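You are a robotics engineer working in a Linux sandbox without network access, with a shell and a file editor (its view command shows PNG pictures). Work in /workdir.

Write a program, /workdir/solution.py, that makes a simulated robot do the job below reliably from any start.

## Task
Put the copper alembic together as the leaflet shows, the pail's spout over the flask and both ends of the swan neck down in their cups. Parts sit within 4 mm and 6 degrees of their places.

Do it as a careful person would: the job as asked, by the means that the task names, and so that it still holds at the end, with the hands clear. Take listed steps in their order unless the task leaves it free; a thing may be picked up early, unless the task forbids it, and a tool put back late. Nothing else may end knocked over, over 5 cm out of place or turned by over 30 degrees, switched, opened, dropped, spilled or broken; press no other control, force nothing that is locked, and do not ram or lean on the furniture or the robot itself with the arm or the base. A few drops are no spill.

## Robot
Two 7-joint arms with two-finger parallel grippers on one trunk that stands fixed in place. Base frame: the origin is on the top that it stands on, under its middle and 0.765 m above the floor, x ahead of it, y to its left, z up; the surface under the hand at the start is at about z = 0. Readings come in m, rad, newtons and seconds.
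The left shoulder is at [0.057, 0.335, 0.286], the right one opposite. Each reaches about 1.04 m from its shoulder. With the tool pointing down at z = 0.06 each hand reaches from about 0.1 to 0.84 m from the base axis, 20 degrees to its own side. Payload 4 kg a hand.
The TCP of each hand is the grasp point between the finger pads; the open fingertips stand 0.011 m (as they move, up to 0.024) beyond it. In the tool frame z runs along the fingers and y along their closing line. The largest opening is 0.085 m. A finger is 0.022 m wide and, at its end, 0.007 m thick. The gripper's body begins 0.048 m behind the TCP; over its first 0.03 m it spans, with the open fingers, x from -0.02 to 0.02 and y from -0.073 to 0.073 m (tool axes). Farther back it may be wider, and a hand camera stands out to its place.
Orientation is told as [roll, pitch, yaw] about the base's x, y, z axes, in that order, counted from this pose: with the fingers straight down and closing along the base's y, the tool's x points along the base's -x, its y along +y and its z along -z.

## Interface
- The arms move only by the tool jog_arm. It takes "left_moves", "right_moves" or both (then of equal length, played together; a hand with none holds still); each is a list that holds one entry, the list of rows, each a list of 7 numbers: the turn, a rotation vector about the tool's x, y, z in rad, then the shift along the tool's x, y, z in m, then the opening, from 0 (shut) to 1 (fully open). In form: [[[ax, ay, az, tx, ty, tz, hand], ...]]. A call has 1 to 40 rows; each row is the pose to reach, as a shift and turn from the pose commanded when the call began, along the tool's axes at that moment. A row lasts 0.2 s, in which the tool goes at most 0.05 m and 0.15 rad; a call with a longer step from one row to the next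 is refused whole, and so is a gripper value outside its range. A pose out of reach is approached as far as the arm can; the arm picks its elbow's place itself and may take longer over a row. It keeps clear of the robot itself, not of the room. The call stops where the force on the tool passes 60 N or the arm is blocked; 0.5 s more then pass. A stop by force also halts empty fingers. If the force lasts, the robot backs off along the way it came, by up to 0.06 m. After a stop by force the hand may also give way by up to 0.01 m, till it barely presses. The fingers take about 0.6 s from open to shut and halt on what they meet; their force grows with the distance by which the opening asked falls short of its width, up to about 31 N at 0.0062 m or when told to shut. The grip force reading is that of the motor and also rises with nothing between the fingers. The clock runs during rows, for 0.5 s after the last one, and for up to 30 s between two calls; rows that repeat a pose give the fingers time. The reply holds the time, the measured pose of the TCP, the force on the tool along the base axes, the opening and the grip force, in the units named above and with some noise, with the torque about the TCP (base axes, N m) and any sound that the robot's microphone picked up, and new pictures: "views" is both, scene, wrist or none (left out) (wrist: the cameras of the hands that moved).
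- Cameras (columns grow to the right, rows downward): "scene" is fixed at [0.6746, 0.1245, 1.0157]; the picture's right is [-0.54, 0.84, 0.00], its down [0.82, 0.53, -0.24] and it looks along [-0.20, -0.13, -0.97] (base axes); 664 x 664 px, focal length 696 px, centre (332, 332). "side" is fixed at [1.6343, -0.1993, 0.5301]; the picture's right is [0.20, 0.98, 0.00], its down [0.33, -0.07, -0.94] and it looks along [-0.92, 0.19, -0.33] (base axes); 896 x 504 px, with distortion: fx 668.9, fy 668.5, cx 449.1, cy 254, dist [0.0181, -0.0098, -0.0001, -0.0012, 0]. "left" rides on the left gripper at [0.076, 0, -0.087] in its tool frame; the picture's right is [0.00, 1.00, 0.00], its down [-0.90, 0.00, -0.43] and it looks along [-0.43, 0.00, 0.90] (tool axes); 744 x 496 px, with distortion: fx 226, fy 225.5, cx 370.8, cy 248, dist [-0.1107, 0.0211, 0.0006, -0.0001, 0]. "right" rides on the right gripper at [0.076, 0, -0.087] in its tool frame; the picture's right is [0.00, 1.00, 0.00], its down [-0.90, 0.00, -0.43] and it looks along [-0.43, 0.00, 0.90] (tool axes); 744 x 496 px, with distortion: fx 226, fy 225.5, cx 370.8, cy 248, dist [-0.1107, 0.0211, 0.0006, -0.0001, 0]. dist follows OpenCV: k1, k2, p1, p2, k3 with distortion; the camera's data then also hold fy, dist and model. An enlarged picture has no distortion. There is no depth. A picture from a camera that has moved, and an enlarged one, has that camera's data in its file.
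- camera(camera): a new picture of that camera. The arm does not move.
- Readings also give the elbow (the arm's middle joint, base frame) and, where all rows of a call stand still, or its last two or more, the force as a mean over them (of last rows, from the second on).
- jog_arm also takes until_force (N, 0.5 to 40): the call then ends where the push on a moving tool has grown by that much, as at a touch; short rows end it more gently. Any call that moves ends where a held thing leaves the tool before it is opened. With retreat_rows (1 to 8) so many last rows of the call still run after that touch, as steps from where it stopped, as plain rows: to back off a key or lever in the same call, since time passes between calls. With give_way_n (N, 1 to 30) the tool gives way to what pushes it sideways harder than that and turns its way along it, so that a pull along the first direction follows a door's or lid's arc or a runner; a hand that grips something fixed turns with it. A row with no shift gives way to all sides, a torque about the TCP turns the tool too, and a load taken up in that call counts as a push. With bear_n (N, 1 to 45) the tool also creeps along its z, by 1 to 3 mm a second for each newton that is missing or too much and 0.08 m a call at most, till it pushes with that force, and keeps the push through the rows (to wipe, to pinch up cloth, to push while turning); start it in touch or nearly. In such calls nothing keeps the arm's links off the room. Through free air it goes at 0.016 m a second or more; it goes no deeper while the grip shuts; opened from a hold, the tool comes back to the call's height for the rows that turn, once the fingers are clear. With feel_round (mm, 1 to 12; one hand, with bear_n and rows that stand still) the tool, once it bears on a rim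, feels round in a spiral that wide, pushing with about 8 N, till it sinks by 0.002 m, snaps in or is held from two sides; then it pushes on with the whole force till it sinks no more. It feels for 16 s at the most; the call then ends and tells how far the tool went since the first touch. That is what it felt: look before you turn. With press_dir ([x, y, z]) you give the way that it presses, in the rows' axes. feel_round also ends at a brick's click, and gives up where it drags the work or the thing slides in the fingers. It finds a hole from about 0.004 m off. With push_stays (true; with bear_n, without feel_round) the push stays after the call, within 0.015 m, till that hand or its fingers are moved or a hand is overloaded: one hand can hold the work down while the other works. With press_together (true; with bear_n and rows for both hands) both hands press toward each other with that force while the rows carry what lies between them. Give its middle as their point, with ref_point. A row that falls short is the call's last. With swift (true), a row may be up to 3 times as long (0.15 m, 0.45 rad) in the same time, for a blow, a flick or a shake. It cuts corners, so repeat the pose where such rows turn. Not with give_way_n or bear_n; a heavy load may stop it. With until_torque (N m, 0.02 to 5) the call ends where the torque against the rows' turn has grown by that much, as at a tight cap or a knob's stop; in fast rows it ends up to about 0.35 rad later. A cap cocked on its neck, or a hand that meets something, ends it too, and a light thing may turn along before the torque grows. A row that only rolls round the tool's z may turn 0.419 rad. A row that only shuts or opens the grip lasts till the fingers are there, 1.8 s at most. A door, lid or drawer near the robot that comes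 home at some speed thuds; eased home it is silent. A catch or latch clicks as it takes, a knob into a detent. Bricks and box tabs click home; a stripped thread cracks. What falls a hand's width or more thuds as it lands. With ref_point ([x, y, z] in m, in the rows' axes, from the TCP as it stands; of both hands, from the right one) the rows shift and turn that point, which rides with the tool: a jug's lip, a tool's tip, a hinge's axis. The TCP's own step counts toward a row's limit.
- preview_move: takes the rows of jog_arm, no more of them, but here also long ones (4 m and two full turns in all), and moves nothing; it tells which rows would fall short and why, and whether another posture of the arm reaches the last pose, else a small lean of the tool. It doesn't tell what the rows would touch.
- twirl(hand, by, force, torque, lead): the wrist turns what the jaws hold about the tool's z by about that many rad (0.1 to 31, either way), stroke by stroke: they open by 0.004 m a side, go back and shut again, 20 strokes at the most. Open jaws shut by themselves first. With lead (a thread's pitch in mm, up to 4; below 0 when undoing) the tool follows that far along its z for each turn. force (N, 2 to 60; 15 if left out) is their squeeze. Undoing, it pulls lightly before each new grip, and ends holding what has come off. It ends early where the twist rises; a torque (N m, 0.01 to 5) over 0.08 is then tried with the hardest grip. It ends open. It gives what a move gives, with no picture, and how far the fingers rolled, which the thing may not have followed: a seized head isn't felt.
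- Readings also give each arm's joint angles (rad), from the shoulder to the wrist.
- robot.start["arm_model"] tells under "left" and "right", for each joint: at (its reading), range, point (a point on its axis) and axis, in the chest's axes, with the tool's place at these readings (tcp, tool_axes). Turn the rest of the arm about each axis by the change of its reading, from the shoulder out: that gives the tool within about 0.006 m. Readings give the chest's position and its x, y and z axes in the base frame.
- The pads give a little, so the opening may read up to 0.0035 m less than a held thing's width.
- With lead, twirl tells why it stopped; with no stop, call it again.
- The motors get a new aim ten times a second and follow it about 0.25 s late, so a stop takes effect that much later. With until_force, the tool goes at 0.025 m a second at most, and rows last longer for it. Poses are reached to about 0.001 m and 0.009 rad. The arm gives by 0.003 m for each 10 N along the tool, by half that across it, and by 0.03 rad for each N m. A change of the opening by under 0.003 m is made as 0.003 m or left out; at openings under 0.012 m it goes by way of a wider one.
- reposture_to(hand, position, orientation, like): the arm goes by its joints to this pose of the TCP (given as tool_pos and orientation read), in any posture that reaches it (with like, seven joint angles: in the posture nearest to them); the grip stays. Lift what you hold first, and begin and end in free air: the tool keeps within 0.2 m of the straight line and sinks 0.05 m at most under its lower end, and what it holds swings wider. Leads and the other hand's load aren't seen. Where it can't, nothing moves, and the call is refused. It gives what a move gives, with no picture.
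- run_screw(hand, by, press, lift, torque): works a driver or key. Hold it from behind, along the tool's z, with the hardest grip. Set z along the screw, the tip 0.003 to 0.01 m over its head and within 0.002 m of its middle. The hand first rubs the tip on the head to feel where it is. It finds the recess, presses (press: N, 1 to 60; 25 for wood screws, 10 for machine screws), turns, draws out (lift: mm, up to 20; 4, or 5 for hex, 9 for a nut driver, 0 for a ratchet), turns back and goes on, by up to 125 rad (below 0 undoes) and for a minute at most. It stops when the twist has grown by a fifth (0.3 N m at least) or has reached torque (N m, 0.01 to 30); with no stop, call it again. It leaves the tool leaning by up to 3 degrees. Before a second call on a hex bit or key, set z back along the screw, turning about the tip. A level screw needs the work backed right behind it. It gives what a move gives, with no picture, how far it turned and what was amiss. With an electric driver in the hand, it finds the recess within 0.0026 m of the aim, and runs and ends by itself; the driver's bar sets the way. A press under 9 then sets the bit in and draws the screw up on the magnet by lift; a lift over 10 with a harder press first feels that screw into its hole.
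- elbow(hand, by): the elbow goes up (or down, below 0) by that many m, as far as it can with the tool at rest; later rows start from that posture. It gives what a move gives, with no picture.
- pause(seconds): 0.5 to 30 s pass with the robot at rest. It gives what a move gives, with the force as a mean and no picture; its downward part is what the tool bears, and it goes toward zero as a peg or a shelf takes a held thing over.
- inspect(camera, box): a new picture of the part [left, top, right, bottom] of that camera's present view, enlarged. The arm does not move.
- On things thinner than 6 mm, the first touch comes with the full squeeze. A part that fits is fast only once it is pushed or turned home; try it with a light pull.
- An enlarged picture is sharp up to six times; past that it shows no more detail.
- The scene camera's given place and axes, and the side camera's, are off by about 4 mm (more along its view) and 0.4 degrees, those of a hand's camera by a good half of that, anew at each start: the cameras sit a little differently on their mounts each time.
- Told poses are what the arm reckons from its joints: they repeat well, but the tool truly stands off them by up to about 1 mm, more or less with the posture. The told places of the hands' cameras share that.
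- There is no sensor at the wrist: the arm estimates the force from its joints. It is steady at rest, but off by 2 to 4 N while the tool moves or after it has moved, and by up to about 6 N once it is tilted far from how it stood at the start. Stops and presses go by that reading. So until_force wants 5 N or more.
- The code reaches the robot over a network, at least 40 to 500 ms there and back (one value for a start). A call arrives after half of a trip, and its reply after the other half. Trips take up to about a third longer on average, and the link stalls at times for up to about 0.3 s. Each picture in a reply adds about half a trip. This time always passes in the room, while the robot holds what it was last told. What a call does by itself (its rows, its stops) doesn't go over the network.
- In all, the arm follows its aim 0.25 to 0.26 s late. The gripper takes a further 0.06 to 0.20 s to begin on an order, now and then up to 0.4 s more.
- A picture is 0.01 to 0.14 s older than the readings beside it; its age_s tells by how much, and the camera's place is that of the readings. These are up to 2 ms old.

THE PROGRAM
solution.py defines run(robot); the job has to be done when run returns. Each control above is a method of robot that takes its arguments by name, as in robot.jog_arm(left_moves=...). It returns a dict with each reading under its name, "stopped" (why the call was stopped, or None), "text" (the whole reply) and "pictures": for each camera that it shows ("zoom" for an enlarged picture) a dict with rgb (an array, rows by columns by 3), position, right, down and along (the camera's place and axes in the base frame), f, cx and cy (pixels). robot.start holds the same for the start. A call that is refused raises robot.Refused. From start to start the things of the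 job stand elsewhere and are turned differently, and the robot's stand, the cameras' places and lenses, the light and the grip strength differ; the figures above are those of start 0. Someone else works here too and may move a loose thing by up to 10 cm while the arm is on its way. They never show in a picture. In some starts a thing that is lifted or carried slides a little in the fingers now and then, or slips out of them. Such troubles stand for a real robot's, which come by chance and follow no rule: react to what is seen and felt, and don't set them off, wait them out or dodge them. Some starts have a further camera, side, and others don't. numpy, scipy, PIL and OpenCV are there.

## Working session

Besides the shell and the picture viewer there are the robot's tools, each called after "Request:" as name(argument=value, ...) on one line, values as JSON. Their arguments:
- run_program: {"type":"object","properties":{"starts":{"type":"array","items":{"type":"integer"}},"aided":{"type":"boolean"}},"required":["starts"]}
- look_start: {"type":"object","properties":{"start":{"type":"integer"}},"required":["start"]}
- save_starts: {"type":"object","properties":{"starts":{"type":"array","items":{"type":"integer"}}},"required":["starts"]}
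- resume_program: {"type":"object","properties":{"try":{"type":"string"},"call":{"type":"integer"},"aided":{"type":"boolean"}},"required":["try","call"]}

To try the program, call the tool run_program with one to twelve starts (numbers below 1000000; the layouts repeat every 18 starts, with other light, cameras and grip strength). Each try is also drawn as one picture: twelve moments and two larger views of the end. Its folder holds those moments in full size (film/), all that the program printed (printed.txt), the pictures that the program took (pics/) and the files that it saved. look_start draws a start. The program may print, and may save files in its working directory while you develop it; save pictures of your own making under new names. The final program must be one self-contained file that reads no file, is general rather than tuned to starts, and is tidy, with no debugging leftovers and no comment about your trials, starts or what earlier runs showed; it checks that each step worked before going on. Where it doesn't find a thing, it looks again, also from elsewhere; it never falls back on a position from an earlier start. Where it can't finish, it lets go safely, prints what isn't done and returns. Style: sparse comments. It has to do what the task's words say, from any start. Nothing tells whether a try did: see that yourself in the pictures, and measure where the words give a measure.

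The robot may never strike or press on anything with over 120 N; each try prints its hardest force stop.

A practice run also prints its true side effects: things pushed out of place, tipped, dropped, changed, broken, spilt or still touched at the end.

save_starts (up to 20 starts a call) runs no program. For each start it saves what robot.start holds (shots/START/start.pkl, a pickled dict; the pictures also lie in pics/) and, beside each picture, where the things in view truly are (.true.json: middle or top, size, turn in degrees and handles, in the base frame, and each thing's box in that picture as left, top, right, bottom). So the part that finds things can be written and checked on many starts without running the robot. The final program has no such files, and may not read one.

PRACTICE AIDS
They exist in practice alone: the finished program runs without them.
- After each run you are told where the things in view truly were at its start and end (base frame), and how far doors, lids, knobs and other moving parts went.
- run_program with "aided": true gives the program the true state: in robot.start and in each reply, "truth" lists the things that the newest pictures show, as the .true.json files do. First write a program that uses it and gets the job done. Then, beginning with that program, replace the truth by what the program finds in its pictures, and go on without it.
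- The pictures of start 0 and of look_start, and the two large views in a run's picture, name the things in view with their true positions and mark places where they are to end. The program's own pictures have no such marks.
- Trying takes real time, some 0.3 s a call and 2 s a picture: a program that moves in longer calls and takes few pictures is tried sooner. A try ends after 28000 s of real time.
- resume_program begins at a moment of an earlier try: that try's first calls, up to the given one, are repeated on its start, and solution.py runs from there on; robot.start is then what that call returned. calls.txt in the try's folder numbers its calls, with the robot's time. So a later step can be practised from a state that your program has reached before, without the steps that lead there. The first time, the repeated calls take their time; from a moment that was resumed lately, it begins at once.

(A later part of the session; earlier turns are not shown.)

```bash
cd /workdir && cat src/00_head.py src/10_shapes.py src/20_parts.py
```

```text
"""Builds the table alembic from its ten parts, in the order of the leaflet.

The parts are found and measured by laying models of their outlines over the pictures.
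Grips and ways are chosen with a model of the hand and of what stands around it.
"""
from dataclasses import dataclass, replace
from functools import cache, cached_property

import cv2
import numpy as np
from scipy import ndimage
from scipy.spatial.transform import Rotation

MM = 0.001
UP = np.array([0.0, 0.0, 1.0])


def unit(v):
    return v / np.maximum(np.linalg.norm(v, axis=-1, keepdims=True), 1e-12)


def wrap(angle):
    return (angle + np.pi) % (2 * np.pi) - np.pi


def turn(vector):
    return Rotation.from_rotvec(vector).as_matrix()


def turn_of(matrix):
    return Rotation.from_matrix(matrix).as_rotvec()


def bearing(angle):
    return np.array([np.cos(angle), np.sin(angle), 0.0])


class Pose:
    def __init__(self, p=(0, 0, 0), R=None):
        self.p = np.array(p, float)
        self.R = np.eye(3) if R is None else R

    def __matmul__(self, other):
        return Pose(self.out(other.p), self.R @ other.R)

    def inv(self):
        return Pose(-self.p @ self.R, self.R.T)

    def out(self, points):
        return np.asarray(points) @ self.R.T + self.p

    def into(self, points):
        return (np.asarray(points) - self.p) @ self.R

    def moved(self, shift):
        return Pose(self.p + shift, self.R)

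    def spun(self, angle):
        return Pose(self.p, self.R @ turn(angle * UP))

    def toward(self, other, share):
        return Pose(self.p + share * (other.p - self.p), turn(share * turn_of(other.R @ self.R.T)) @ self.R)

    @property
    def yaw(self):
        return np.arctan2(self.R[1, 0], self.R[0, 0])

    @property
    def lean(self):
        return np.arccos(np.clip(self.R[2, 2], -1, 1))


def apart(a, b):
    """The distance and the angle between two poses."""
    return np.array([np.linalg.norm(a.p - b.p), np.arccos(np.clip((np.sum(a.R * b.R) - 1) / 2, -1, 1))])


# ---------------------------------------------------------------- shapes

class Turned:
    """A solid of revolution. Its profile (radius, height in mm) runs counter-clockwise."""
    CELL, MARGIN = 0.2 * MM, 4 * MM

    def __init__(self, profile, creases=(), at=0.0, clear=False):
        self.profile = np.array(profile, float) * MM
        self.at = np.array([at * MM, 0, 0])
        self.clear = clear
        self.crease = np.array([corner in creases for corner in profile])
        self.side = np.roll(self.profile, -1, 0) - self.profile
        self.normal = unit(self.side[:, ::-1] * [1, -1])
        self.corner = np.array([0, self.profile[:, 1].min() - self.MARGIN])
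        cells = (self.profile - self.corner) / self.CELL
        size = (cells.max(0) + self.MARGIN / self.CELL).astype(int)
        mask = np.zeros(size[::-1], np.uint8)
        cv2.fillPoly(mask, [np.round(cells * 16).astype(np.int32)], 1, shift=4)
        self.deep = ndimage.distance_transform_edt(mask) * self.CELL > 0.5 * MM

    def edges(self, eye, spacing):
        eye = eye - self.at
        points, tangents = [np.zeros((0, 3))], [np.zeros((0, 3))]
        for k, (r, z) in enumerate(self.profile):
            if r > 0:
                angle = np.linspace(0, 2 * np.pi, max(16, int(2 * np.pi * r / spacing)), False)
                radial = np.stack([np.cos(angle), np.sin(angle), 0 * angle], 1)
                facing = [n[0] * (radial @ eye - r) + n[1] * (eye[2] - z) > 0
                          for n in self.normal[[k - 1, k]]]
                keep = (facing[0] | facing[1]) if self.crease[k] else (facing[0] ^ facing[1])
                points.append((radial * r + z * UP)[keep])
                tangents.append(np.cross(UP, radial)[keep])
            n, length = self.normal[k], np.linalg.norm(self.side[k])
            if n[0] > 0.05 and length > spacing:
                cosine = (r - n[1] * (eye[2] - z) / n[0]) / max(np.hypot(*eye[:2]), 1e-6)
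                if abs(cosine) < 1:
                    count = int(length / spacing)
                    line = self.profile[k] + np.outer((np.arange(count) + 0.5) / count, self.side[k])
                    for sign in (-1, 1):
                        frame = np.array([bearing(np.arctan2(eye[1], eye[0]) + sign * np.arccos(cosine)), UP])
                        points.append(line @ frame)
                        tangents.append(np.tile(self.side[k] / length @ frame, (count, 1)))
        return np.vstack(points) + self.at, np.vstack(tangents)

    def hides(self, points, eye):
        if self.clear:
            return np.zeros(len(points), bool)
        start, way = points - self.at, unit(eye - points)
        low, high = self.profile.min(0), self.profile.max(0)
        middle, radius = UP * (low[1] + high[1]) / 2, np.hypot(high[0], (high[1] - low[1]) / 2)
        nearest = np.sum((middle - start) * way, 1)
        near = np.linalg.norm(start + nearest[:, None] * way - middle, axis=1) < radius
        steps = nearest[near, None] + np.arange(-radius, radius, 0.9 * MM)
        ray = start[near, None] + steps[..., None] * way[near, None]
        column = np.minimum(np.hypot(ray[..., 0], ray[..., 1]) / self.CELL, self.deep.shape[1] - 1)
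        row = np.clip((ray[..., 2] - self.corner[1]) / self.CELL, 0, self.deep.shape[0] - 1)
        ahead = (steps > 0) & (steps < np.linalg.norm(eye - points[near], axis=1)[:, None])
        near[near] = (self.deep[np.rint(row).astype(int), np.rint(column).astype(int)] & ahead).any(1)
        return near

    def skin(self, spacing):
        rings = []
        for corner, side in zip(self.profile, self.side):
            for share in np.linspace(0, 1, int(np.linalg.norm(side) / spacing) + 1, False):
                r, z = corner + share * side
                angle = np.linspace(0, 2 * np.pi, int(2 * np.pi * r / spacing) + 1, False)
                rings.append(np.stack([r * np.cos(angle), r * np.sin(angle), z + 0 * angle], 1))
        return np.vstack(rings) + self.at


class Tube:
    """A round tube along a path (x, y, z in mm)."""

    def __init__(self, path, radius):
        path = np.array(path, float) * MM
        run = np.r_[0, np.cumsum(np.linalg.norm(np.diff(path, axis=0), axis=1))]
        stations = np.arange(0, run[-1], MM)
        self.core = np.stack([np.interp(stations, run, path[:, k]) for k in range(3)], 1)
        self.tangent = unit(np.gradient(self.core, axis=0))
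        self.radius = radius * MM

    def edges(self, eye, spacing):
        every = max(1, int(round(spacing / MM)))
        core, tangent = self.core[::every], self.tangent[::every]
        across = np.cross(tangent, unit(eye - core))
        keep = np.linalg.norm(across, axis=1) > 0.25
        core, tangent, across = core[keep], tangent[keep], unit(across[keep]) * self.radius
        return np.vstack([core + across, core - across]), np.vstack([tangent, tangent])

    def hides(self, points, eye):
        way, core = unit(eye - points), self.core[::2]
        along = way @ core.T - np.sum(way * points, 1)[:, None]
        apart = np.sum(points ** 2, 1)[:, None] + np.sum(core ** 2, 1) - 2 * points @ core.T
        return ((apart - along ** 2 < (0.85 * self.radius) ** 2) & (along > self.radius)).any(1)

    def skin(self, spacing):
        every = max(1, int(spacing / MM))
        return (self.core[::every, None] + unit(np.indices((3, 3, 3)).reshape(3, -1).T - 1.0) * self.radius).reshape(-1, 3)


class Block:
    """A box, given by its middle and half sizes in mm."""

    def __init__(self, middle, half, turned=(0, 0, 0)):
        self.pose = Pose(np.array(middle) * MM, turn(turned))
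        self.half = np.array(half) * MM

    def edges(self, eye, spacing):
        eye = self.pose.into(eye)
        points, tangents = [np.zeros((0, 3))], [np.zeros((0, 3))]
        for a, b, c in ((0, 1, 2), (1, 2, 0), (2, 0, 1)):
            line = np.arange(spacing / 2 - self.half[a], self.half[a], spacing)
            for sb, sc in ((1, 1), (1, -1), (-1, 1), (-1, -1)):
                if (sb * eye[b] > self.half[b]) != (sc * eye[c] > self.half[c]):
                    edge = np.zeros((len(line), 3))
                    edge[:, a], edge[:, b], edge[:, c] = line, sb * self.half[b], sc * self.half[c]
                    points.append(edge)
                    tangents.append(np.tile(np.eye(3)[a], (len(line), 1)))
        return self.pose.out(np.vstack(points)), np.vstack(tangents) @ self.pose.R.T

    def hides(self, points, eye):
        start = self.pose.into(points)
        way = self.pose.into(eye) - start + 1e-12
        half = self.half - 0.4 * MM
        a, b = (-half - start) / way, (half - start) / way
        return np.maximum(np.minimum(a, b).max(1), 0) < np.minimum(np.maximum(a, b).min(1), 1)

    def contains(self, points):
        return (np.abs(self.pose.into(points)) < self.half).all(1)

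    def skin(self, spacing):
        lines = [np.linspace(-h, h, int(2 * h / spacing) + 2) for h in self.half]
        grid = np.stack(np.meshgrid(*lines), -1).reshape(-1, 3)
        return self.pose.out(grid[(np.abs(grid) > self.half - 1e-9).any(1)])


def hidden(points, eye, things):
    """Which of the points the things, pairs of pieces and pose, hide from the eye."""
    result = np.zeros(len(points), bool)
    for pieces, pose in things:
        local, local_eye = pose.into(points), pose.into(eye)
        for piece in pieces:
            result[~result] = piece.hides(local[~result], local_eye)
    return result


def cup(top):
    return [(10, top - 0.5), (9.6, top), (7.5, top), (5.3, top - 2.2), (5.3, top - 12), (0, top - 12)]


def ring(inner, outer, low, high, at=0.0):
    profile = [(inner, low), (outer, low), (outer, high), (inner + 1.1, high), (inner, high - 1.1)]
    return Turned(profile, profile[2:], at)


def ferrule(at, tip):
    profile = [(0, 0), (2.8, 0), (4.5, 3), (4.5, 10), (7.5, 10), (7.5, 19), (0, 19)]
    return Turned([(r, z + tip) for r, z in profile], [(7.5, 19 + tip)], at)


def post(at, top):
    return Turned([(0, -4), (10.3, -4), (10.3, top), (0, top)], [(10.3, top)], at)


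def helix(radius, low, high, turns):
    angle = np.linspace(0, 2 * np.pi * turns, 200)
    return list(zip(radius * np.cos(angle), radius * np.sin(angle), np.linspace(low, high, 200)))


INNER_RING, OUTER_RING = ring(20.7, 23.9, 18, 21.6, -68), ring(38.7, 43, 18, 22, -68)
SMALL_RING = ring(18.6, 21.9, 18, 21.8, 102)
DISH = Turned([(0, 88), (34, 88), (34, 98), (30.6, 98), (29.5, 97), (29.5, 92), (0, 92)], [(34, 98), (30.6, 98)], 44)
SPOUT = Tube([(29, 0, 14), (52, 0, 12.4), (55.5, 0, 11.2), (58, 0, 8), (58, 0, 4)], 2.6)
BARS = [Block((*(36 * bearing(a)[:2]), 26.5), (2, 4, 17.5), a * UP) for a in np.radians(range(0, 360, 60))]
HELIX = Tube(helix(23, 2.5, 57, 5), 2.5)
LEAD = Tube([(23, 0, 57), (17.6, 12.2, 60.3), (4.4, 6.4, 62.2), (0, 0, 67), (0, 0, 84)], 2.5)
TRAY = [Block((side * 117, 0, 6.3), (2.4, 149.4, 6.3)) for side in (1, -1)] + [
    Block((0, side * 147, 6.3), (119.4, 2.4, 6.3)) for side in (1, -1)] + [Block((0, 0, 4), (116, 146, 4))]

SHAPES = dict(
    stand=[INNER_RING, OUTER_RING, SMALL_RING, DISH, Block((0, 0, 9), (130, 60, 9))],
    burner=[Turned([(0, 0), (18.5, 0), (20, 2), (20, 20), (16, 25), (7, 27), (7, 32), (2.8, 32), (2.8, 39), (0, 39)],
                   [(7, 32), (2.8, 39)])],
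    brazier=[Turned([(35, 0), (37, 0), (38, 1), (38, 9), (35, 9)]),
             Turned([(34, 44), (38, 44), (38, 58), (35.7, 58), (34, 56.4)]), *BARS],
    boiler=[Turned([(0, 0), (30.5, 0), (33.5, 3), (33.5, 8), (39, 8), (45, 20), (47.5, 33), (46.3, 46), (39, 60),
                    (28, 68), (28, 88), (26.8, 88), (25.5, 86), (25.5, 66), (20, 66), (20, 10), (0, 10)],
                   [(28, 88), (26.8, 88), (20, 66)])],
    sieve=[Turned([(0, 0), (23.5, 0), (24.1, 0.6), (24.1, 3), (6, 3), (6, 27.8), (4.8, 29), (0, 29)], [(4.8, 29)])],
    column=[Turned([(0, 20), (21.5, 20), (21.5, 0), (23, 0), (25, 2), (25, 10), (29, 10), (29, 14), (28, 15), (28, 56),
                    (29, 60), (26.8, 60), (25.4, 57.5), (25.4, 44), (0, 44)], [(21.5, 0), (29, 60), (26.8, 60)])],
    helmet=[Turned([(0, 0), (23, 0), (25, 2), (25, 10), (28, 10), (28, 12.5), (26.5, 14), (29.5, 20), (30, 28),
                    (27, 38), (18.5, 46), (10.5, 51), (9, 55), (10, 55)] + cup(68), cup(68)[2:4])],
    flask=[Turned([(0, 0), (16, 0), (18, 2), (18, 28), (15, 37), (8, 44), (8, 54), (9.5, 56), (7, 56), (7, 50), (0, 50)],
                  [(9.5, 56), (7, 56)])],
    pail=[Turned([(0, 0), (27.5, 0), (29, 1.5), (29, 72), (30, 75), (27.4, 75), (26.4, 72), (26.4, 3), (0, 3)],
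                 [(30, 75), (27.4, 75)]), SPOUT],
    coil=[Turned([(0, 84), (8, 84), (10, 87)] + cup(105), cup(105)[2:4]), HELIX, LEAD],
    neck=[ferrule(-56, 64), ferrule(56, 0),
          Tube([(x, 0, z) for x, z in [(-56, 83), (-56, 97), (-54.6, 101.8), (-52, 107.5), (-45, 113.3), (-33, 118.5),
                                       (-27, 119.5), (-21, 118.6), (38, 93.6), (42.5, 90.9), (46.5, 85.7), (54.9, 67),
                                       (56, 62), (56, 19)]], 5.15)],
    rack=[post(-56, 74), post(56, 10)],
    tray=TRAY,
    second_tray=TRAY,
    leaflet=[Block((0, -19, 132.5), (211, 0.6, 152), (-0.511, 0, 0))])

# The logarithms of red to green, of blue to green and of green.
COPPER, BRASS, FELT = (0.52, -0.37, 4.7), (0.31, -0.62, 4.95), (0.08, -0.05, 5.25)
TINTS = dict(stand=(0.33, -0.21, 4.6), tray=FELT, second_tray=FELT, leaflet=(0.1, -0.06, 5.25), boiler=COPPER,
             pail=COPPER, column=(0.53, -0.12, 4.45), helmet=COPPER, brazier=(0.13, -0.04, 4.45), sieve=BRASS,
             burner=BRASS, flask=(0.08, 0.11, 5.0), coil=COPPER, neck=COPPER)


@dataclass
class Part:
    """How a part is held and where it belongs. Lengths are in mm, heights over its foot."""
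    base: str             # what it rests on
    seat: tuple           # its place in the frame of that
    socket: list          # the pieces of the base that receive it
    depth: float          # how far it sinks in
    width: float          # across the grip
    grip: float           # height of the middle of the grip
    floor: float          # the fingers stay above this
    holds: list           # where it can be taken when it has fallen over: width, distance from its middle, height
    mark: list = None     # the pieces that show how it is turned
    ways: int = 24        # in how many ways round it can be seated


PARTS = dict(
    burner=Part("stand", (-68, 0, 18), [INNER_RING, OUTER_RING], 4, 40, 16, 8, [(40, 0, 12)]),
    brazier=Part("stand", (-68, 0, 18), [OUTER_RING], 4, 76, 47, 30, [(76, 0, 51)], BARS, 6),
    boiler=Part("brazier", (0, 0, 49), SHAPES["brazier"][:2], 9, 56, 78, 69, [(56, 0, 84)]),
    sieve=Part("boiler", (0, 0, 66), SHAPES["boiler"], 22, 12, 24, 8, [(12, 0, 20), (48, 0, 2)]),
    column=Part("boiler", (0, 0, 78), SHAPES["boiler"], 10, 57, 45, 20, [(57, 0, 36)]),
    helmet=Part("column", (0, 0, 50), SHAPES["column"], 10, 20, 61, 52, [(20, 0, 67), (60, 0, 27)]),
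    flask=Part("stand", (102, 0, 18), [SMALL_RING], 4, 36, 21, 9, [(36, 0, 20)]),
    pail=Part("stand", (44, 0, 92), [DISH], 6, 59, 61, 30, [(59, 0, 46)], [SPOUT], 1),
    coil=Part("pail", (0, 0, 3), SHAPES["pail"][:1], 72, 20, 96, 80, [(20, 0, 98), (51, 0, 38)], [LEAD], 1),
    neck=Part("coil", (-56, 0, 95), SHAPES["coil"][:1], 10, 10, 106, 90, [(10, 56, 44), (10, -56, 93)], SHAPES["neck"], 1))
FALLEN = 0.6


@cache
def skin(name, spacing):
    return np.vstack([piece.skin(spacing) for piece in SHAPES[name]])


def height_of(name):
    return skin(name, 8 * MM)[:, 2].max()


def middle_of(name):
    return height_of(name) / 2 * UP


def body_of(name):
    """The pieces of a thing that look the same however it is turned, or all of them."""
    return [piece for piece in SHAPES[name] if piece not in (SPOUT, LEAD, *BARS)]


def stances(name, R, angles):
    """Poses in which a thing rests on a level top over the origin: with that attitude, turned by each angle."""
    lowest = min((piece.skin(2 * MM) @ R[2]).min() for piece in body_of(name))
    first = Pose([*-(R @ middle_of(name))[:2], -lowest], R)
    return [Pose().spun(angle) @ first for angle in angles]


def size_of(name):
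    """How far a thing reaches from its middle."""
    return np.linalg.norm(skin(name, 8 * MM) - middle_of(name), axis=1).max()
```

```bash
cd /workdir && cat src/30_fit.py src/40_arm.py
```

```text
# ---------------------------------------------------------------- measuring in pictures

class View:
    """A picture with its camera, and the things that may stand in its way."""

    def __init__(self, picture, camera=None, screens=()):
        axes = np.stack([picture["right"], picture["down"], picture["along"]], 1)
        self.camera = camera or Pose(picture["position"], Rotation.from_matrix(axes).as_matrix())
        self.focal = np.array([picture["f"], picture.get("fy", picture["f"])])
        self.centre = np.array([picture["cx"], picture["cy"]]) - 0.5
        self.dist = picture.get("dist", np.zeros(5))
        self.rgb = picture["rgb"]
        self.size = np.array(self.rgb.shape[1::-1])
        self.screens = list(screens)
        self.softened = {}

    def project(self, points):
        local = self.camera.into(points)
        flat = local[..., :2] / np.maximum(local[..., 2:], 1e-3)
        square = np.minimum(np.sum(flat ** 2, -1, keepdims=True), 9)
        return flat * (1 + self.dist[0] * square + self.dist[1] * square ** 2) * self.focal + self.centre

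    def shows(self, pixels, margin=2):
        return np.all((pixels > margin) & (pixels < self.size - 1 - margin), -1)

    def scale(self, point):
        """Pixels to the metre around a point."""
        return self.focal[0] / max(self.camera.into(point)[2], 0.02)

    def axes(self, point):
        """Two directions across the line of sight to a point, and that line, as columns."""
        return np.linalg.svd([point - self.camera.p])[2][::-1].T

    def sample(self, pixels, blur=0.7):
        blur = max(0.7, round(blur * 2) / 2)
        if blur not in self.softened:
            self.softened[blur] = cv2.GaussianBlur(np.sqrt(self.rgb.astype(np.float32) + 20) * 22, (0, 0), blur)
        return cv2.remap(self.softened[blur], pixels.astype(np.float32), None, cv2.INTER_LINEAR,
                         borderMode=cv2.BORDER_REPLICATE)


def outline(view, pieces, pose, spacing, whole=None):
    """The visible edge points of a thing, in its own frame, and their normals in the picture."""
    eye = pose.into(view.camera.p)
    points, tangents = (np.vstack(x) for x in zip(*(piece.edges(eye, spacing) for piece in pieces)))
    total = len(points)
    keep = view.shows(view.project(pose.out(points)), 4)
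    keep[keep] = ~hidden(pose.out(points[keep]), view.camera.p, [(whole or pieces, pose)])
    total -= np.sum(view.shows(view.project(pose.out(points)), 4) & ~keep)
    keep[keep] = ~hidden(pose.out(points[keep]), view.camera.p, view.screens)
    points, tangents = points[keep], tangents[keep]
    along = view.project(pose.out(points + tangents * 0.1 * MM)) - view.project(pose.out(points))
    return points, unit(along[:, ::-1] * [1, -1]), len(points) / max(total, 1)


def slopes(view, pixels, normals, reach, blur):
    """How sharply the colour changes along each normal, at whole pixels within the reach."""
    steps = np.arange(-reach - 1, reach + 2)
    colours = view.sample(pixels[:, None] + steps[:, None] * normals[:, None], blur)
    return np.linalg.norm(colours[:, 2:] - colours[:, :-2], axis=2) / 2


def agreement(view, pixels, normals, blur):
    """From 1 where an edge runs along the outline to -1 where one crosses it."""
    across, along = (np.linalg.norm(view.sample(pixels + way, blur) - view.sample(pixels - way, blur), axis=2)
                     for way in (normals, normals[:, ::-1] * [1, -1]))
    return (across - along) / (across + along + 16 / blur)


@dataclass
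class Fit:
    pose: Pose
    match: float = 0.0   # share of the visible outline that lies on an edge
    seen: float = 0.0    # share of the outline that is in view
    agreement: float = 0.0

    @property
    def evidence(self):
        return self.match + self.agreement


def slide(view, pieces, pose, reach, axes=None):
    """Tries the thing at shifts within the reach, level unless axes are given; gives the best."""
    points, normals, _ = outline(view, pieces, pose, 2 * MM)
    if len(points) < 12:
        return pose
    points = pose.out(points)
    axes = np.eye(3)[:2] if axes is None else np.array(axes)
    scale = view.scale(points.mean(0))
    step = max(reach / 14, 0.7 / scale, 0.3 * MM)
    line = np.arange(-np.ceil(reach / step), np.ceil(reach / step) + 1) * step
    shifts = np.stack(np.meshgrid(*[line] * len(axes)), -1).reshape(-1, len(axes))
    shifts = shifts[np.linalg.norm(shifts, axis=1) <= reach + step / 2] @ axes
    score = agreement(view, view.project(points + shifts[:, None]), normals, max(0.7, 0.5 * step * scale))
    return pose.moved(shifts[np.argmax(score.mean(1))])


def swivel(views, marks, pieces, pose, angles):
    """Turns a standing thing by that one of the angles at which its marks lie best on the edges."""
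    def merit(pose):
        total = 0.0
        for view in views:
            points, normals, _ = outline(view, marks, pose, 2 * MM, pieces)
            if len(points):
                blur = max(0.7, 0.8 * MM * view.scale(pose.p))
                total += np.sum(agreement(view, view.project(pose.out(points))[None], normals, blur) - 0.1)
        return total

    return max((pose.spun(angle) for angle in angles), key=merit)


def refine(views, pieces, pose, freedom, windows=(1.5, 1.0, 0.6, 0.45), pivot=(0, 0, 0), axes=np.eye(3)):
    """Pulls the outline onto the edges. Freedom: how far it may shift (m) and turn (rad), by axis."""
    origin, freedom = pose, np.maximum(freedom, 1e-6)
    offset = np.zeros(6)

    def placed(offset):
        R = turn(axes @ offset[3:]) @ origin.R
        return Pose(origin.out(pivot) + axes @ offset[:3] - R @ pivot, R)

    for window in windows:
        rows, misses, weights, hits, seen, runs = [], [], [], [], [], []
        for view in views:
            scale = view.scale(pose.out(pivot))
            points, normals, share = outline(view, pieces, pose, max(MM, 3 / scale))
            seen.append(share)
            if len(points) < 12:
                continue
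            pixels = view.project(pose.out(points))
            reach = int(max(2.0, window * MM * scale)) + 1
            slope = slopes(view, pixels, normals, reach, max(0.7, 0.12 * MM * scale))
            steps = np.arange(1 - reach, reach)
            peaks = (slope[:, 1:-1] >= slope[:, :-2]) & (slope[:, 1:-1] > slope[:, 2:])
            merit = peaks * np.sqrt(slope[:, 1:-1]) * np.exp(-(steps / reach) ** 2)
            best = merit.argmax(1)
            a, b, c = (slope[np.arange(len(best)), best + k] for k in range(3))
            miss = steps[best] + np.clip(0.5 * (a - c) / np.minimum(a - 2 * b + c, -1e-6), -0.5, 0.5)
            strength = (merit.max(1) > 0) * b ** 2 / (b ** 2 + 16)
            rates = [np.sum((view.project(placed(offset + d).out(points)) - pixels) * normals, 1) / 1e-5
                     for d in np.eye(6) * 1e-5]
            tolerance = max(0.8, 0.3 * MM * scale)
            rows.append(np.stack(rates, 1) / tolerance)
            misses.append(miss / tolerance)
            weights.append(strength)
            hits.append((strength > 0.25) & (np.abs(miss) < tolerance))
            runs.append(agreement(view, pixels[None], normals, max(0.7, 0.2 * MM * scale))[0])
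        if not rows:
            return Fit(pose)
        rows, misses, weights = np.vstack(rows), np.concatenate(misses), np.concatenate(weights)
        change = np.zeros(6)
        for softness in (3 * window, 2 * window, 1.5 * window, 1.5 * window):
            weight = 0.2 * weights / (1 + ((misses - rows @ change) / softness) ** 2) ** 2
            change = np.linalg.solve((rows.T * weight) @ rows + np.diag(freedom ** -2),
                                     (rows.T * weight) @ misses - offset / freedom ** 2)
        offset = offset + change
        pose = placed(offset)
    return Fit(pose, float(np.concatenate(hits).mean()), max(seen), float(np.concatenate(runs).mean()))


# ---------------------------------------------------------------- the arms

OPEN = 0.085
TOLD_ZERO = np.diag([-1.0, 1.0, -1.0])
FINGERS_DOWN = np.diag([1.0, -1.0, -1.0])
UPPER_ARM, FOREARM, WRIST = 0.4208, 0.3143, 0.3097


class Trouble(Exception):
    """A step did not work out."""


class NoWay(Trouble):
    """An arm cannot get there, and has not moved."""


def attitude(heading, tilt=0.0):
    """Fingers down and the camera toward the heading; the tilt swings the fingertips that way."""
    return turn(heading * UP) @ turn([0, -tilt, 0]) @ FINGERS_DOWN


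def fingertip(width):
    """How far the fingertips stand beyond the TCP at this opening."""
    return np.sqrt(0.0575 ** 2 - (width / 2 - 0.0057) ** 2) - 0.0328


def fingers(width):
    def link(side, start, end, broad, thick):
        (y, z), (dy, dz) = np.add(start, end) / 2, np.subtract(end, start)
        return Block((0, side * y, z), (broad, thick, np.hypot(dy, dz) / 2), (-side * np.arctan2(dy, dz), 0, 0))

    half, tip = width / 2 / MM, fingertip(width) / MM
    return [Block((0, 0, -87), (19, 37, 25))] + [link(side, *shape) for side in (1, -1) for shape in (
        ((half + 3.4, tip - 38), (half + 3.4, tip), 11, 3.4),
        ((half + 10, tip - 40), (half + 9, tip - 8), 7.5, 3),
        ((half + 2, tip - 45), (half + 26, tip - 51), 13.5, 6),
        ((13, -77), (half + 8, tip - 46), 19.5, 6),
        ((58 + 0.12 * half, -68 - 0.53 * half), (half + 25, tip - 46), 13.5, 6.5))]


HAND_BODY = np.vstack([piece.skin(14 * MM) for piece in (
    Turned([(0, -200), (45, -200), (40, -150), (38, -100), (0, -100)]), Block((70, 0, -114), (33, 15, 21)),
    Block((-47, 0, -117), (13, 16, 22)), Block((55, 0, -185), (25, 45, 15)))])


@cache
def hand_points(width):
    pieces = fingers(width)
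    return np.vstack([HAND_BODY] + [piece.skin(7 * MM if piece.half[1] < 4 * MM else 14 * MM) for piece in pieces])


def pad_edges(width):
    """The edges of the finger pads that the hand's own camera sees."""
    lines = np.array([[(11, 1.75, -36), (11, 1.75, -8)], [(11, 6.8, -36), (11, 6.8, -8)],
                      [(-11, 0.2, -36), (-11, 0.2, -8)], [(11, 2.3, -37.9), (11, 6.4, -37.9)],
                      [(-4, 0.25, 0), (4, 0.25, 0)], [(9, 1.7, -0.6), (9, 5.8, -0.6)]])
    lines = lines + np.array([0, width / 2, fingertip(width)]) / MM
    return [Tube(line * [1, side, 1], 0) for line in lines for side in (1, -1)]


class Arm:
    def __init__(self, robot, side):
        self.robot, self.side = robot, side
        self.sign = 1 if side == "left" else -1
        self.shoulder = np.array([0.06, 0.33 * self.sign, 0.286])
        self.rest = Pose((0.27, 0.3 * self.sign, 0.38),
                         turn(-0.35 * self.sign * bearing(0.6 * self.sign)) @ attitude(0.6 * self.sign))
        self.partner = np.linspace(self.rest.out(-WRIST * UP), self.rest.p, 7) * [1, -1, 1]
        self.opening = OPEN
        self.read(robot.start)
        self.aim = self.pose
        self.whole = robot.start["pictures"][side]
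        self.lens = self.pose.inv() @ View(self.whole).camera

    def read(self, reply):
        def told(name):
            return np.array(reply[f"{self.side}_{name}"])

        self.pose = Pose(told("tool_pos"), Rotation.from_euler("xyz", told("orientation")).as_matrix() @ TOLD_ZERO)
        self.width, self.force = float(told("gripper_width")), told("wrist_force")
        self.joints = told("joint angles")

    def posture(self, pose):
        """The joint angles with the elbow up and the middle line of the links; None if out of easy reach
        or too near the other arm at its rest."""
        wrist = pose.p - WRIST * pose.R[:, 2]
        x, y, z = wrist - self.shoulder
        span, out, azimuth = np.linalg.norm([x, y, z]), np.hypot(x, y), np.arctan2(y, x)
        if not (0.27 < span < 0.728 and out > 0.12 and x > -0.1 and wrist[2] < 0.77):
            return None
        bend = np.arccos((span ** 2 - UPPER_ARM ** 2 - FOREARM ** 2) / (2 * UPPER_ARM * FOREARM))
        droop = np.arctan2(out, z) - np.arctan2(FOREARM * np.sin(bend), UPPER_ARM + FOREARM * np.cos(bend))
        along = bearing(azimuth) * np.sin(droop + bend) + UP * np.cos(droop + bend)
        across = bearing(azimuth + np.pi / 2)
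        m = np.array([np.cross(across, along), across, along]) @ pose.R
        joints = np.array([-azimuth, droop, 0, bend, np.arctan2(m[1, 2], m[0, 2]), np.arccos(m[2, 2]),
                           np.arctan2(-m[2, 1], m[2, 0])]) * [self.sign, 1, 1, 1, self.sign, 1, self.sign]
        if not (0.25 < joints[5] < 1.95 and abs(joints[4]) < 2.0 and abs(joints[6]) < 2.7):
            return None
        line = np.vstack([np.linspace(wrist - FOREARM * along, wrist, 9), np.linspace(wrist, pose.p, 10)[1:]])
        return (joints, line[:12]) if np.linalg.norm(line[:, None] - self.partner, axis=2).min() > 0.21 else None

    def line(self, start, goal, shares):
        """Poses between two others; the hand turns the way round that its wrist allows."""
        ends = []
        for pose in (start, goal):
            swing = unit(np.cross(-UP, pose.R[:, 2])) * np.arccos(np.clip(-pose.R[2, 2], -1, 1))
            outward = np.arctan2(*(pose.p - self.shoulder)[1::-1])
            heading = outward + wrap(Pose(R=turn(-swing) @ pose.R).yaw - outward)
            ends.append(np.r_[pose.p, turn(-heading * UP) @ swing, heading])
        return [Pose(x[:3], turn(x[6] * UP) @ turn(x[3:6]) @ FINGERS_DOWN)
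                for x in ends[0] + np.outer(shares, ends[1] - ends[0])]

    def jog(self, poses, **stops):
        """Goes through the poses, one to a row. Tells whether it got to the end."""
        for first in range(0, len(poses), 40):
            chunk = poses[first:first + 40]
            rows = [[float(x) for x in (*turn_of(step.R), *step.p, self.opening / OPEN)]
                    for step in (self.aim.inv() @ pose for pose in chunk)]
            reply = self.robot.jog_arm(**{f"{self.side}_moves": [rows]}, views="none", **stops)
            self.read(reply)
            self.aim = chunk[-1]
            if reply["stopped"] or "out of reach" in reply["text"] or max(apart(self.pose, self.aim) / [5 * MM, 0.05]) > 1:
                self.aim = self.pose
                return False
        return True

    def paced(self, poses, step):
        """Rows along a chain of poses, easing in and out."""
        times = np.cumsum([0] + [max(apart(a, b) / [step, 0.12]) + 1e-6 for a, b in zip(poses, poses[1:])])
        share = np.linspace(0, 1, int(1.5 * times[-1]) + 3)[1:]
        places = np.interp((3 - 2 * share) * share ** 2 * times[-1], times, np.arange(len(poses))) - 1e-9
        return [poses[int(at)].toward(poses[int(at) + 1], at % 1) for at in places]

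    def go(self, *goals, step=0.03, **stops):
        """Straight to each goal in turn."""
        legs = zip((self.aim, *goals), goals)
        return self.jog([row for a, b in legs for row in self.paced(self.line(a, b, np.linspace(0, 1, 9)), step)], **stops)

    def follow(self, legs, step):
        """Goes up, across and down. The elbow drifts as the arm moves, so a long way is made in stages."""
        rise, across, descent = legs
        count = int(max(sum(map(apart, across, across[1:])) / [0.4, 1.3])) + 1
        cuts = np.linspace(0, len(across) - 1, count + 1).astype(int)
        stages = [[across[first:last + 1]] for first, last in zip(cuts, cuts[1:])]
        stages[0].insert(0, rise)
        stages[-1].append(descent)
        for stage in stages:
            if not self.jog([row for leg in stage if max(apart(leg[0], leg[-1])) > 0.3 * MM for row in self.paced(leg, step)]):
                raise Trouble(f"the {self.side} arm was stopped on its way")
            self.straighten()

    def grip(self, opening):
        self.opening = min(opening, OPEN)
        self.jog([self.aim] * 3)

    def withdraw(self, shift):
        """Eases the fingers off what they hold, draws back and opens."""
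        if self.opening == 0:
            self.grip(self.width + 7 * MM)
        self.go(self.aim.moved(shift))
        self.grip(OPEN)

    def straighten(self, step=0.5):
        """Brings the elbow back up, where the plans expect it; in small steps, so that the tool hardly strays."""
        posture, goal = self.posture(self.aim), self.aim
        drift = np.abs(posture[0] - self.joints).max() if posture else 0
        for left in range(int(drift / step) + (drift > 0.35), 0, -1):
            try:
                self.read(self.robot.reposture_to(
                    hand=self.side, position=goal.p.tolist(), like=(self.joints + (posture[0] - self.joints) / left).tolist(),
                    orientation=Rotation.from_matrix(goal.R @ TOLD_ZERO).as_euler("xyz").tolist()))
            except self.robot.Refused:
                return
            self.aim = self.pose

    def unwind(self):
        """From any start to the rest pose: up, in toward the shoulder, and the camera to the outside."""
        start = self.pose
        high = np.r_[start.p[:2], max(start.p[2], self.rest.p[2] - 0.02)]
        for goal in (high, self.rest.p):
            self.jog(self.paced([self.aim, Pose(goal, self.aim.R)], 0.03))
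        twist = -self.sign * self.joints[6]
        self.jog([self.aim @ Pose(R=turn(twist * share * UP)) for share in np.linspace(0, 1, 16)[1:]])
        self.go(self.rest)
        self.straighten(np.inf)

    def overview(self):
        picture = self.robot.camera(camera=self.side)["pictures"][self.side]
        return View(picture, self.pose @ self.lens, [(fingers(self.width), self.pose)])

    def view(self, points, screens=()):
        """An enlarged picture from the hand's camera that takes in the points."""
        camera = self.pose @ self.lens
        whole = View(self.whole, camera)
        pixels = np.clip(whole.project(points), 0, whole.size)
        middle = (pixels.min(0) + pixels.max(0)) / 2
        half = np.maximum(np.ptp(pixels, axis=0) / 2 + 8, whole.size / 12)
        box = np.clip([middle - half, middle + half], 0, whole.size).astype(int).ravel().tolist()
        picture = self.robot.inspect(camera=self.side, box=box)["pictures"]["zoom"]
        return View(picture, camera, [(fingers(self.width), self.pose), *screens])

    def calibrate(self):
        """Finds how the camera really sits on the hand, from where it sees the finger pads."""
        edges = pad_edges(self.width)
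        view = self.view(self.pose.out(np.vstack([edge.core for edge in edges]) * [2, 1.2, 1]))
        view.screens, view.camera = [], self.lens
        pose = slide(view, edges, slide(view, edges, Pose(), 15 * MM, np.eye(3)), 3 * MM, np.eye(3))
        fit = refine([view], edges, pose, [3 * MM] * 3 + [0.004] * 3, (0.8, 0.6, 0.4))
        if fit.evidence > 1:
            self.lens = fit.pose.inv() @ self.lens
        return fit
```

```bash
cd /workdir && cat src/50_room.py src/60_find.py
```

```text
# ---------------------------------------------------------------- room to move

class Room:
    """What stands on the table, as heights within growing distances of each spot."""
    CORNER, CELL, CELLS = np.array([-0.1, -0.8]), 2 * MM, np.array([620, 800])
    RINGS = np.array([0, 2, 4, 6, 10, 14, 20, 28, 38, 50, 66, 90]) * MM
    LINK = 0.05
    BUNCH = [0.17, 0.26, 0.45, 0.52], [0.09, 0.16, 0.15, 0.0]

    def __init__(self, things, flowers):
        self.flowers = flowers
        layer = np.zeros(self.CELLS, np.float32)
        for name, pose in things.items():
            points = pose.out(skin(name, 1.8 * MM))
            np.maximum.at(layer, self.cells(points), points[:, 2])
        layers = []
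        for growth in np.rint(np.diff(self.RINGS) / self.CELL).astype(int):
            layer = cv2.dilate(layer, cv2.getStructuringElement(cv2.MORPH_ELLIPSE, (2 * growth + 1,) * 2))
            layers.append(layer)
        self.heights = np.dstack(layers)

    def cells(self, points):
        return tuple(np.clip((points[:, :2] - self.CORNER) / self.CELL, 0, self.CELLS - 1).astype(int).T)

    def clearance(self, points):
        over = np.maximum(points[:, 2:] - self.heights[self.cells(points)], 0)
        return np.hypot(self.RINGS[:-1] + MM, over).min(1)

    def taken(self, points):
        """The share of a thing's ground that others stand on."""
        return np.mean(self.heights[(*self.cells(points), 0)] > points[:, 2].min() + 7 * MM)

    def sunk(self, points):
        """The share of a thing that would lie inside others."""
        return np.mean(self.heights[(*self.cells(points), 0)] > points[:, 2] + 7 * MM)

    def off_flowers(self, points):
        if self.flowers is None:
            return np.ones(len(points))
        aside = np.linalg.norm(points[:, :2] - self.flowers, axis=1) - np.interp(points[:, 2], *self.BUNCH)
        return np.maximum(aside, points[:, 2] - self.BUNCH[0][-1])

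    def strain(self, arm, pose, body):
        """How hard a pose is on the arm and how little room it leaves around the points that ride on the tool."""
        posture = arm.posture(pose)
        if posture is None:
            return np.inf
        points, (joints, links) = pose.out(body), posture
        wanted = 4 * MM + 0.1 * np.linalg.norm(body, axis=1)
        room = np.r_[np.minimum(self.clearance(points) / wanted, self.off_flowers(points) / 0.03),
                     (np.minimum(self.clearance(links), self.off_flowers(links)) - self.LINK) / 0.03]
        if room.min() < 0.2:
            return np.inf
        lack = np.maximum(1 - room, 0) ** 2
        return 4 * lack.max() + 0.3 * lack.sum() + 0.04 * joints[6] ** 2 + 0.03 / joints[3] ** 2

    def lift(self, points, margin):
        """How far the points have to rise to keep the margin."""
        layer = np.searchsorted(self.RINGS[1:], margin - 1e-6)
        return max(0.0, (self.heights[(*self.cells(points), layer)] + margin - points[:, 2]).max())

    def way(self, arm, start, goal, body, lowest=0.0):
        """Legs of poses to the goal: straight up, across like a string drawn over all that is there, and down."""
        length, angle = apart(start, goal)
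        shares = np.linspace(0, 1, int(max(length / 0.012, angle / 0.06)) + 3)
        aside = unit(np.cross(UP, goal.p - start.p)) * np.sin(np.pi * shares)[:, None]
        line = arm.line(start, goal, shares)
        for margin, gap, height in dict.fromkeys([(0.02, 0.02, lowest), (0.02, 0.02, 0.0), (0.01, 0.0, 0.0)]):
            for bow in (0, 0.05, -0.05, 0.1, -0.1, 0.17, -0.17, 0.25, -0.25):
                poses = [pose.moved(bow * shift) for pose, shift in zip(line, aside)]
                lifts = taut([max(self.lift(pose.out(body), margin), height - pose.p[2],
                                  self.lift(pose.out(np.outer([-0.24, -0.28, -WRIST], UP)), margin + 0.046))
                              for pose in poses])
                poses = [pose.moved(lift * UP) for pose, lift in zip(poses, lifts)]
                if all(self.passes(arm, pose, body, gap) for pose in poses[1:]):
                    return [start, poses[0]], poses, [poses[-1], goal]
        raise NoWay(f"the {arm.side} arm has no clear way")

    def passes(self, arm, pose, body, gap):
        posture = arm.posture(pose)
        return (posture is not None and self.off_flowers(pose.out(body)).min() > gap
                and min(self.off_flowers(posture[1]).min(), self.clearance(posture[1]).min()) > self.LINK + gap / 2)


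def taut(heights):
    """The line of a string drawn over evenly spaced heights."""
    held = [0]
    while held[-1] < len(heights) - 1:
        ahead = np.array(heights[held[-1] + 1:]) - heights[held[-1]]
        held.append(held[-1] + 1 + int(np.argmax(ahead / np.arange(1, len(ahead) + 1))))
    return np.interp(np.arange(len(heights)), held, np.array(heights)[held])


# ---------------------------------------------------------------- searching the table

class Relief:
    """The edges in several pictures, laid into level planes. They agree at the height of the rim that made them."""

    def __init__(self, views, low, high, cell):
        self.views, self.cell = views, cell
        self.grid = np.dstack(np.meshgrid(*(np.arange(a, b, cell) for a, b in zip(low, high)), [0.0], indexing="ij"))
        self.layers = {}

    def layer(self, level):
        """The direction of the edges, as complex numbers of twice their angle."""
        if level not in self.layers:
            total, count = np.zeros((*self.grid.shape[:2], 2), np.float32), 0.7
            for view in self.views:
                spots = self.grid + 2 * level * self.cell * UP
                coarse = view.shows(view.project(spots[::8, ::8]), -30)
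                if not coarse.any():
                    continue
                part = tuple(slice(max(8 * at.min() - 8, 0), 8 * at.max() + 8) for at in np.nonzero(coarse))
                pixels = view.project(spots[part])
                colours = view.sample(pixels, 0.4 * self.cell * view.focal[0] / view.camera.p[2])
                dx, dy = (cv2.Scharr(colours, -1, *order, scale=1 / 32) for order in ((0, 1), (1, 0)))
                xx, yy, xy = (np.einsum("ijk,ijk->ij", a, b) for a, b in ((dx, dx), (dy, dy), (dx, dy)))
                shown = np.zeros(total.shape[:2], np.float32)
                shown[part] = view.shows(pixels)
                total[part] += np.dstack([yy - xx, -2 * xy]) * (shown[part] / (xx + yy + 120))[..., None]
                count = count + shown
            self.layers[level] = (total / np.atleast_3d(count)).astype(np.float32)
        return self.layers[level]

    def candidates(self, pieces, stances, count):
        """The likeliest places of a thing, each in the best of the stances, with their scores."""
        size = np.array(self.grid.shape[:2])
        best, choice = np.full(size, -1.0, np.float32), np.zeros(size, int)
        edges = rims(pieces, stances[0].R)
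        for index, stance in enumerate(stances):
            points, tangents = edges @ stances[0].R @ stance.R.T
            cells = np.rint((points + stance.p) / self.cell / [1, 1, 2]).astype(int)
            score = np.zeros(size, np.float32)
            for (*shift, level), way in zip(cells, tangents @ [1, 1j, 0]):
                here = tuple(slice(max(-s, 0), n - max(s, 0)) for s, n in zip(shift, size))
                there = tuple(slice(max(s, 0), n + min(s, 0)) for s, n in zip(shift, size))
                score[here] += cv2.transform(self.layer(level)[there], np.array([[(way ** 2).real, (way ** 2).imag]]))
            score /= len(points)
            choice[score > best] = index
            best = np.maximum(best, score)
        peaks = np.argwhere(best == ndimage.maximum_filter(best, 13))
        peaks = peaks[np.argsort(-best[tuple(peaks.T)])[:count]]
        return [(float(best[i, j]), stances[choice[i, j]].moved(self.grid[i, j])) for i, j in peaks]

    def guesses(self, name, floors, count):
        """The likeliest poses of a part that may stand, lean or lie on floors of these heights, with their scores."""
        found = []
        for lean in np.radians(range(-105, 106, 15) if name == "neck" else range(0, 181, 15)):
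            swing = size_of(name) * (1 if name == "neck" else np.sin(lean))
            angles = np.linspace(0, 2 * np.pi, int(2 * np.pi * swing / (9 * MM)) + 1, False)
            poses = [pose.moved(floor * UP) for pose in stances(name, turn([lean, 0, 0]), angles) for floor in floors]
            found += self.candidates(body_of(name), poses, count)
        return sorted(found, key=lambda guess: -guess[0])


def rims(pieces, R, count=120):
    """Level edges of a thing that show from above and around it, with their tangents."""
    found = []
    for angle in np.radians([45, 135, 225, 315]):
        eye = (0.18 * bearing(angle) + 0.42 * UP) @ R
        points, tangents = (np.vstack(x) for x in zip(*(piece.edges(eye, 3 * MM) for piece in pieces)))
        keep = np.abs(tangents @ R[2]) < 0.7
        keep[keep] = ~hidden(points[keep], eye, [(pieces, Pose())])
        found.append(np.stack([points, tangents])[:, keep] @ R.T)
    found = np.hstack(found)
    return found[:, np.random.default_rng(0).permutation(found.shape[1])[:count]]


def find_flowers(views):
    """Where the leaves in the pictures agree, or None."""
    grid = np.dstack(np.meshgrid(np.arange(0.2, 1.1, 0.01), np.arange(-0.8, 0.8, 0.01), [0.0], indexing="ij"))
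    score = np.ones((6, *grid.shape[:2]))
    for view in views:
        red, green, blue = cv2.split(cv2.GaussianBlur(view.rgb.astype(np.float32), (0, 0), 1))
        leaves = cv2.GaussianBlur(np.float32((green > 1.06 * red + 2) & (green > 0.95 * blue)), (0, 0), 4)
        score *= [cv2.remap(leaves, np.float32(view.project(grid + z * UP)), None, cv2.INTER_LINEAR)
                  for z in np.linspace(0.2, 0.3, 6)]
    score = ndimage.gaussian_filter(score.mean(0), 3)
    weight = np.maximum(score - score.max() / 2, 0)
    return np.tensordot(weight, grid, 2)[:2] / weight.sum() if score.max() > 0.03 else None


def likeness(views, name, pose):
    """From 0 to 1, how well the colour at a place suits the thing."""
    points = skin(name, 5 * MM)
    points = pose.out(points[np.random.default_rng(0).permutation(len(points))[:150]])
    colours = np.vstack([view.rgb[tuple(pixels[view.shows(pixels)].astype(int).T[::-1])]
                         for view, pixels in ((view, view.project(points)) for view in views)])
    red, green, blue = np.median(np.log(colours + 20.0), 0)
    return np.exp(-np.sum((np.subtract((red - green, blue - green, green), TINTS[name]) / [0.3, 0.25, 0.8]) ** 2))


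class Lead:
    """A place where a thing may stand."""

    def __init__(self, name, pose, score, views):
        self.name, self.pose, self.score = name, pose, score
        self.points = pose.out(skin(name, 8 * MM))
        self.views = [view for view in views if view.shows(view.project(self.points[::5])).mean() > 0.5]
        self.tint = likeness(self.views, name, pose) if self.views else 0.0

    @cached_property
    def merit(self):
        """Fits the thing in each picture by itself, and weighs the evidence."""
        pieces, start = body_of(self.name), self.pose
        size = max(1.0, np.ptp(self.points, axis=0).max() / 0.1)
        freedom = [2 * MM * size] * 2 + [0, 0, 0, 0.05 * (size > 1)]
        fits = [refine([view], pieces, slide(view, pieces, start, 6 * MM * size), freedom, (2 * size, size, 1))
                for view in self.views]
        weights = np.array([fit.seen for fit in fits]) + 1e-6
        evidence = np.array([fit.evidence for fit in fits])
        mean = np.average([np.r_[fit.pose.p, turn_of(fit.pose.R @ start.R.T)] for fit in fits], 0,
                          weights * np.maximum(evidence, 0.01) ** 4)
        self.pose = Pose(mean[:3], turn(mean[3:]) @ start.R)
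        return (self.score + np.average(evidence, 0, weights)) * self.tint ** 0.25
```

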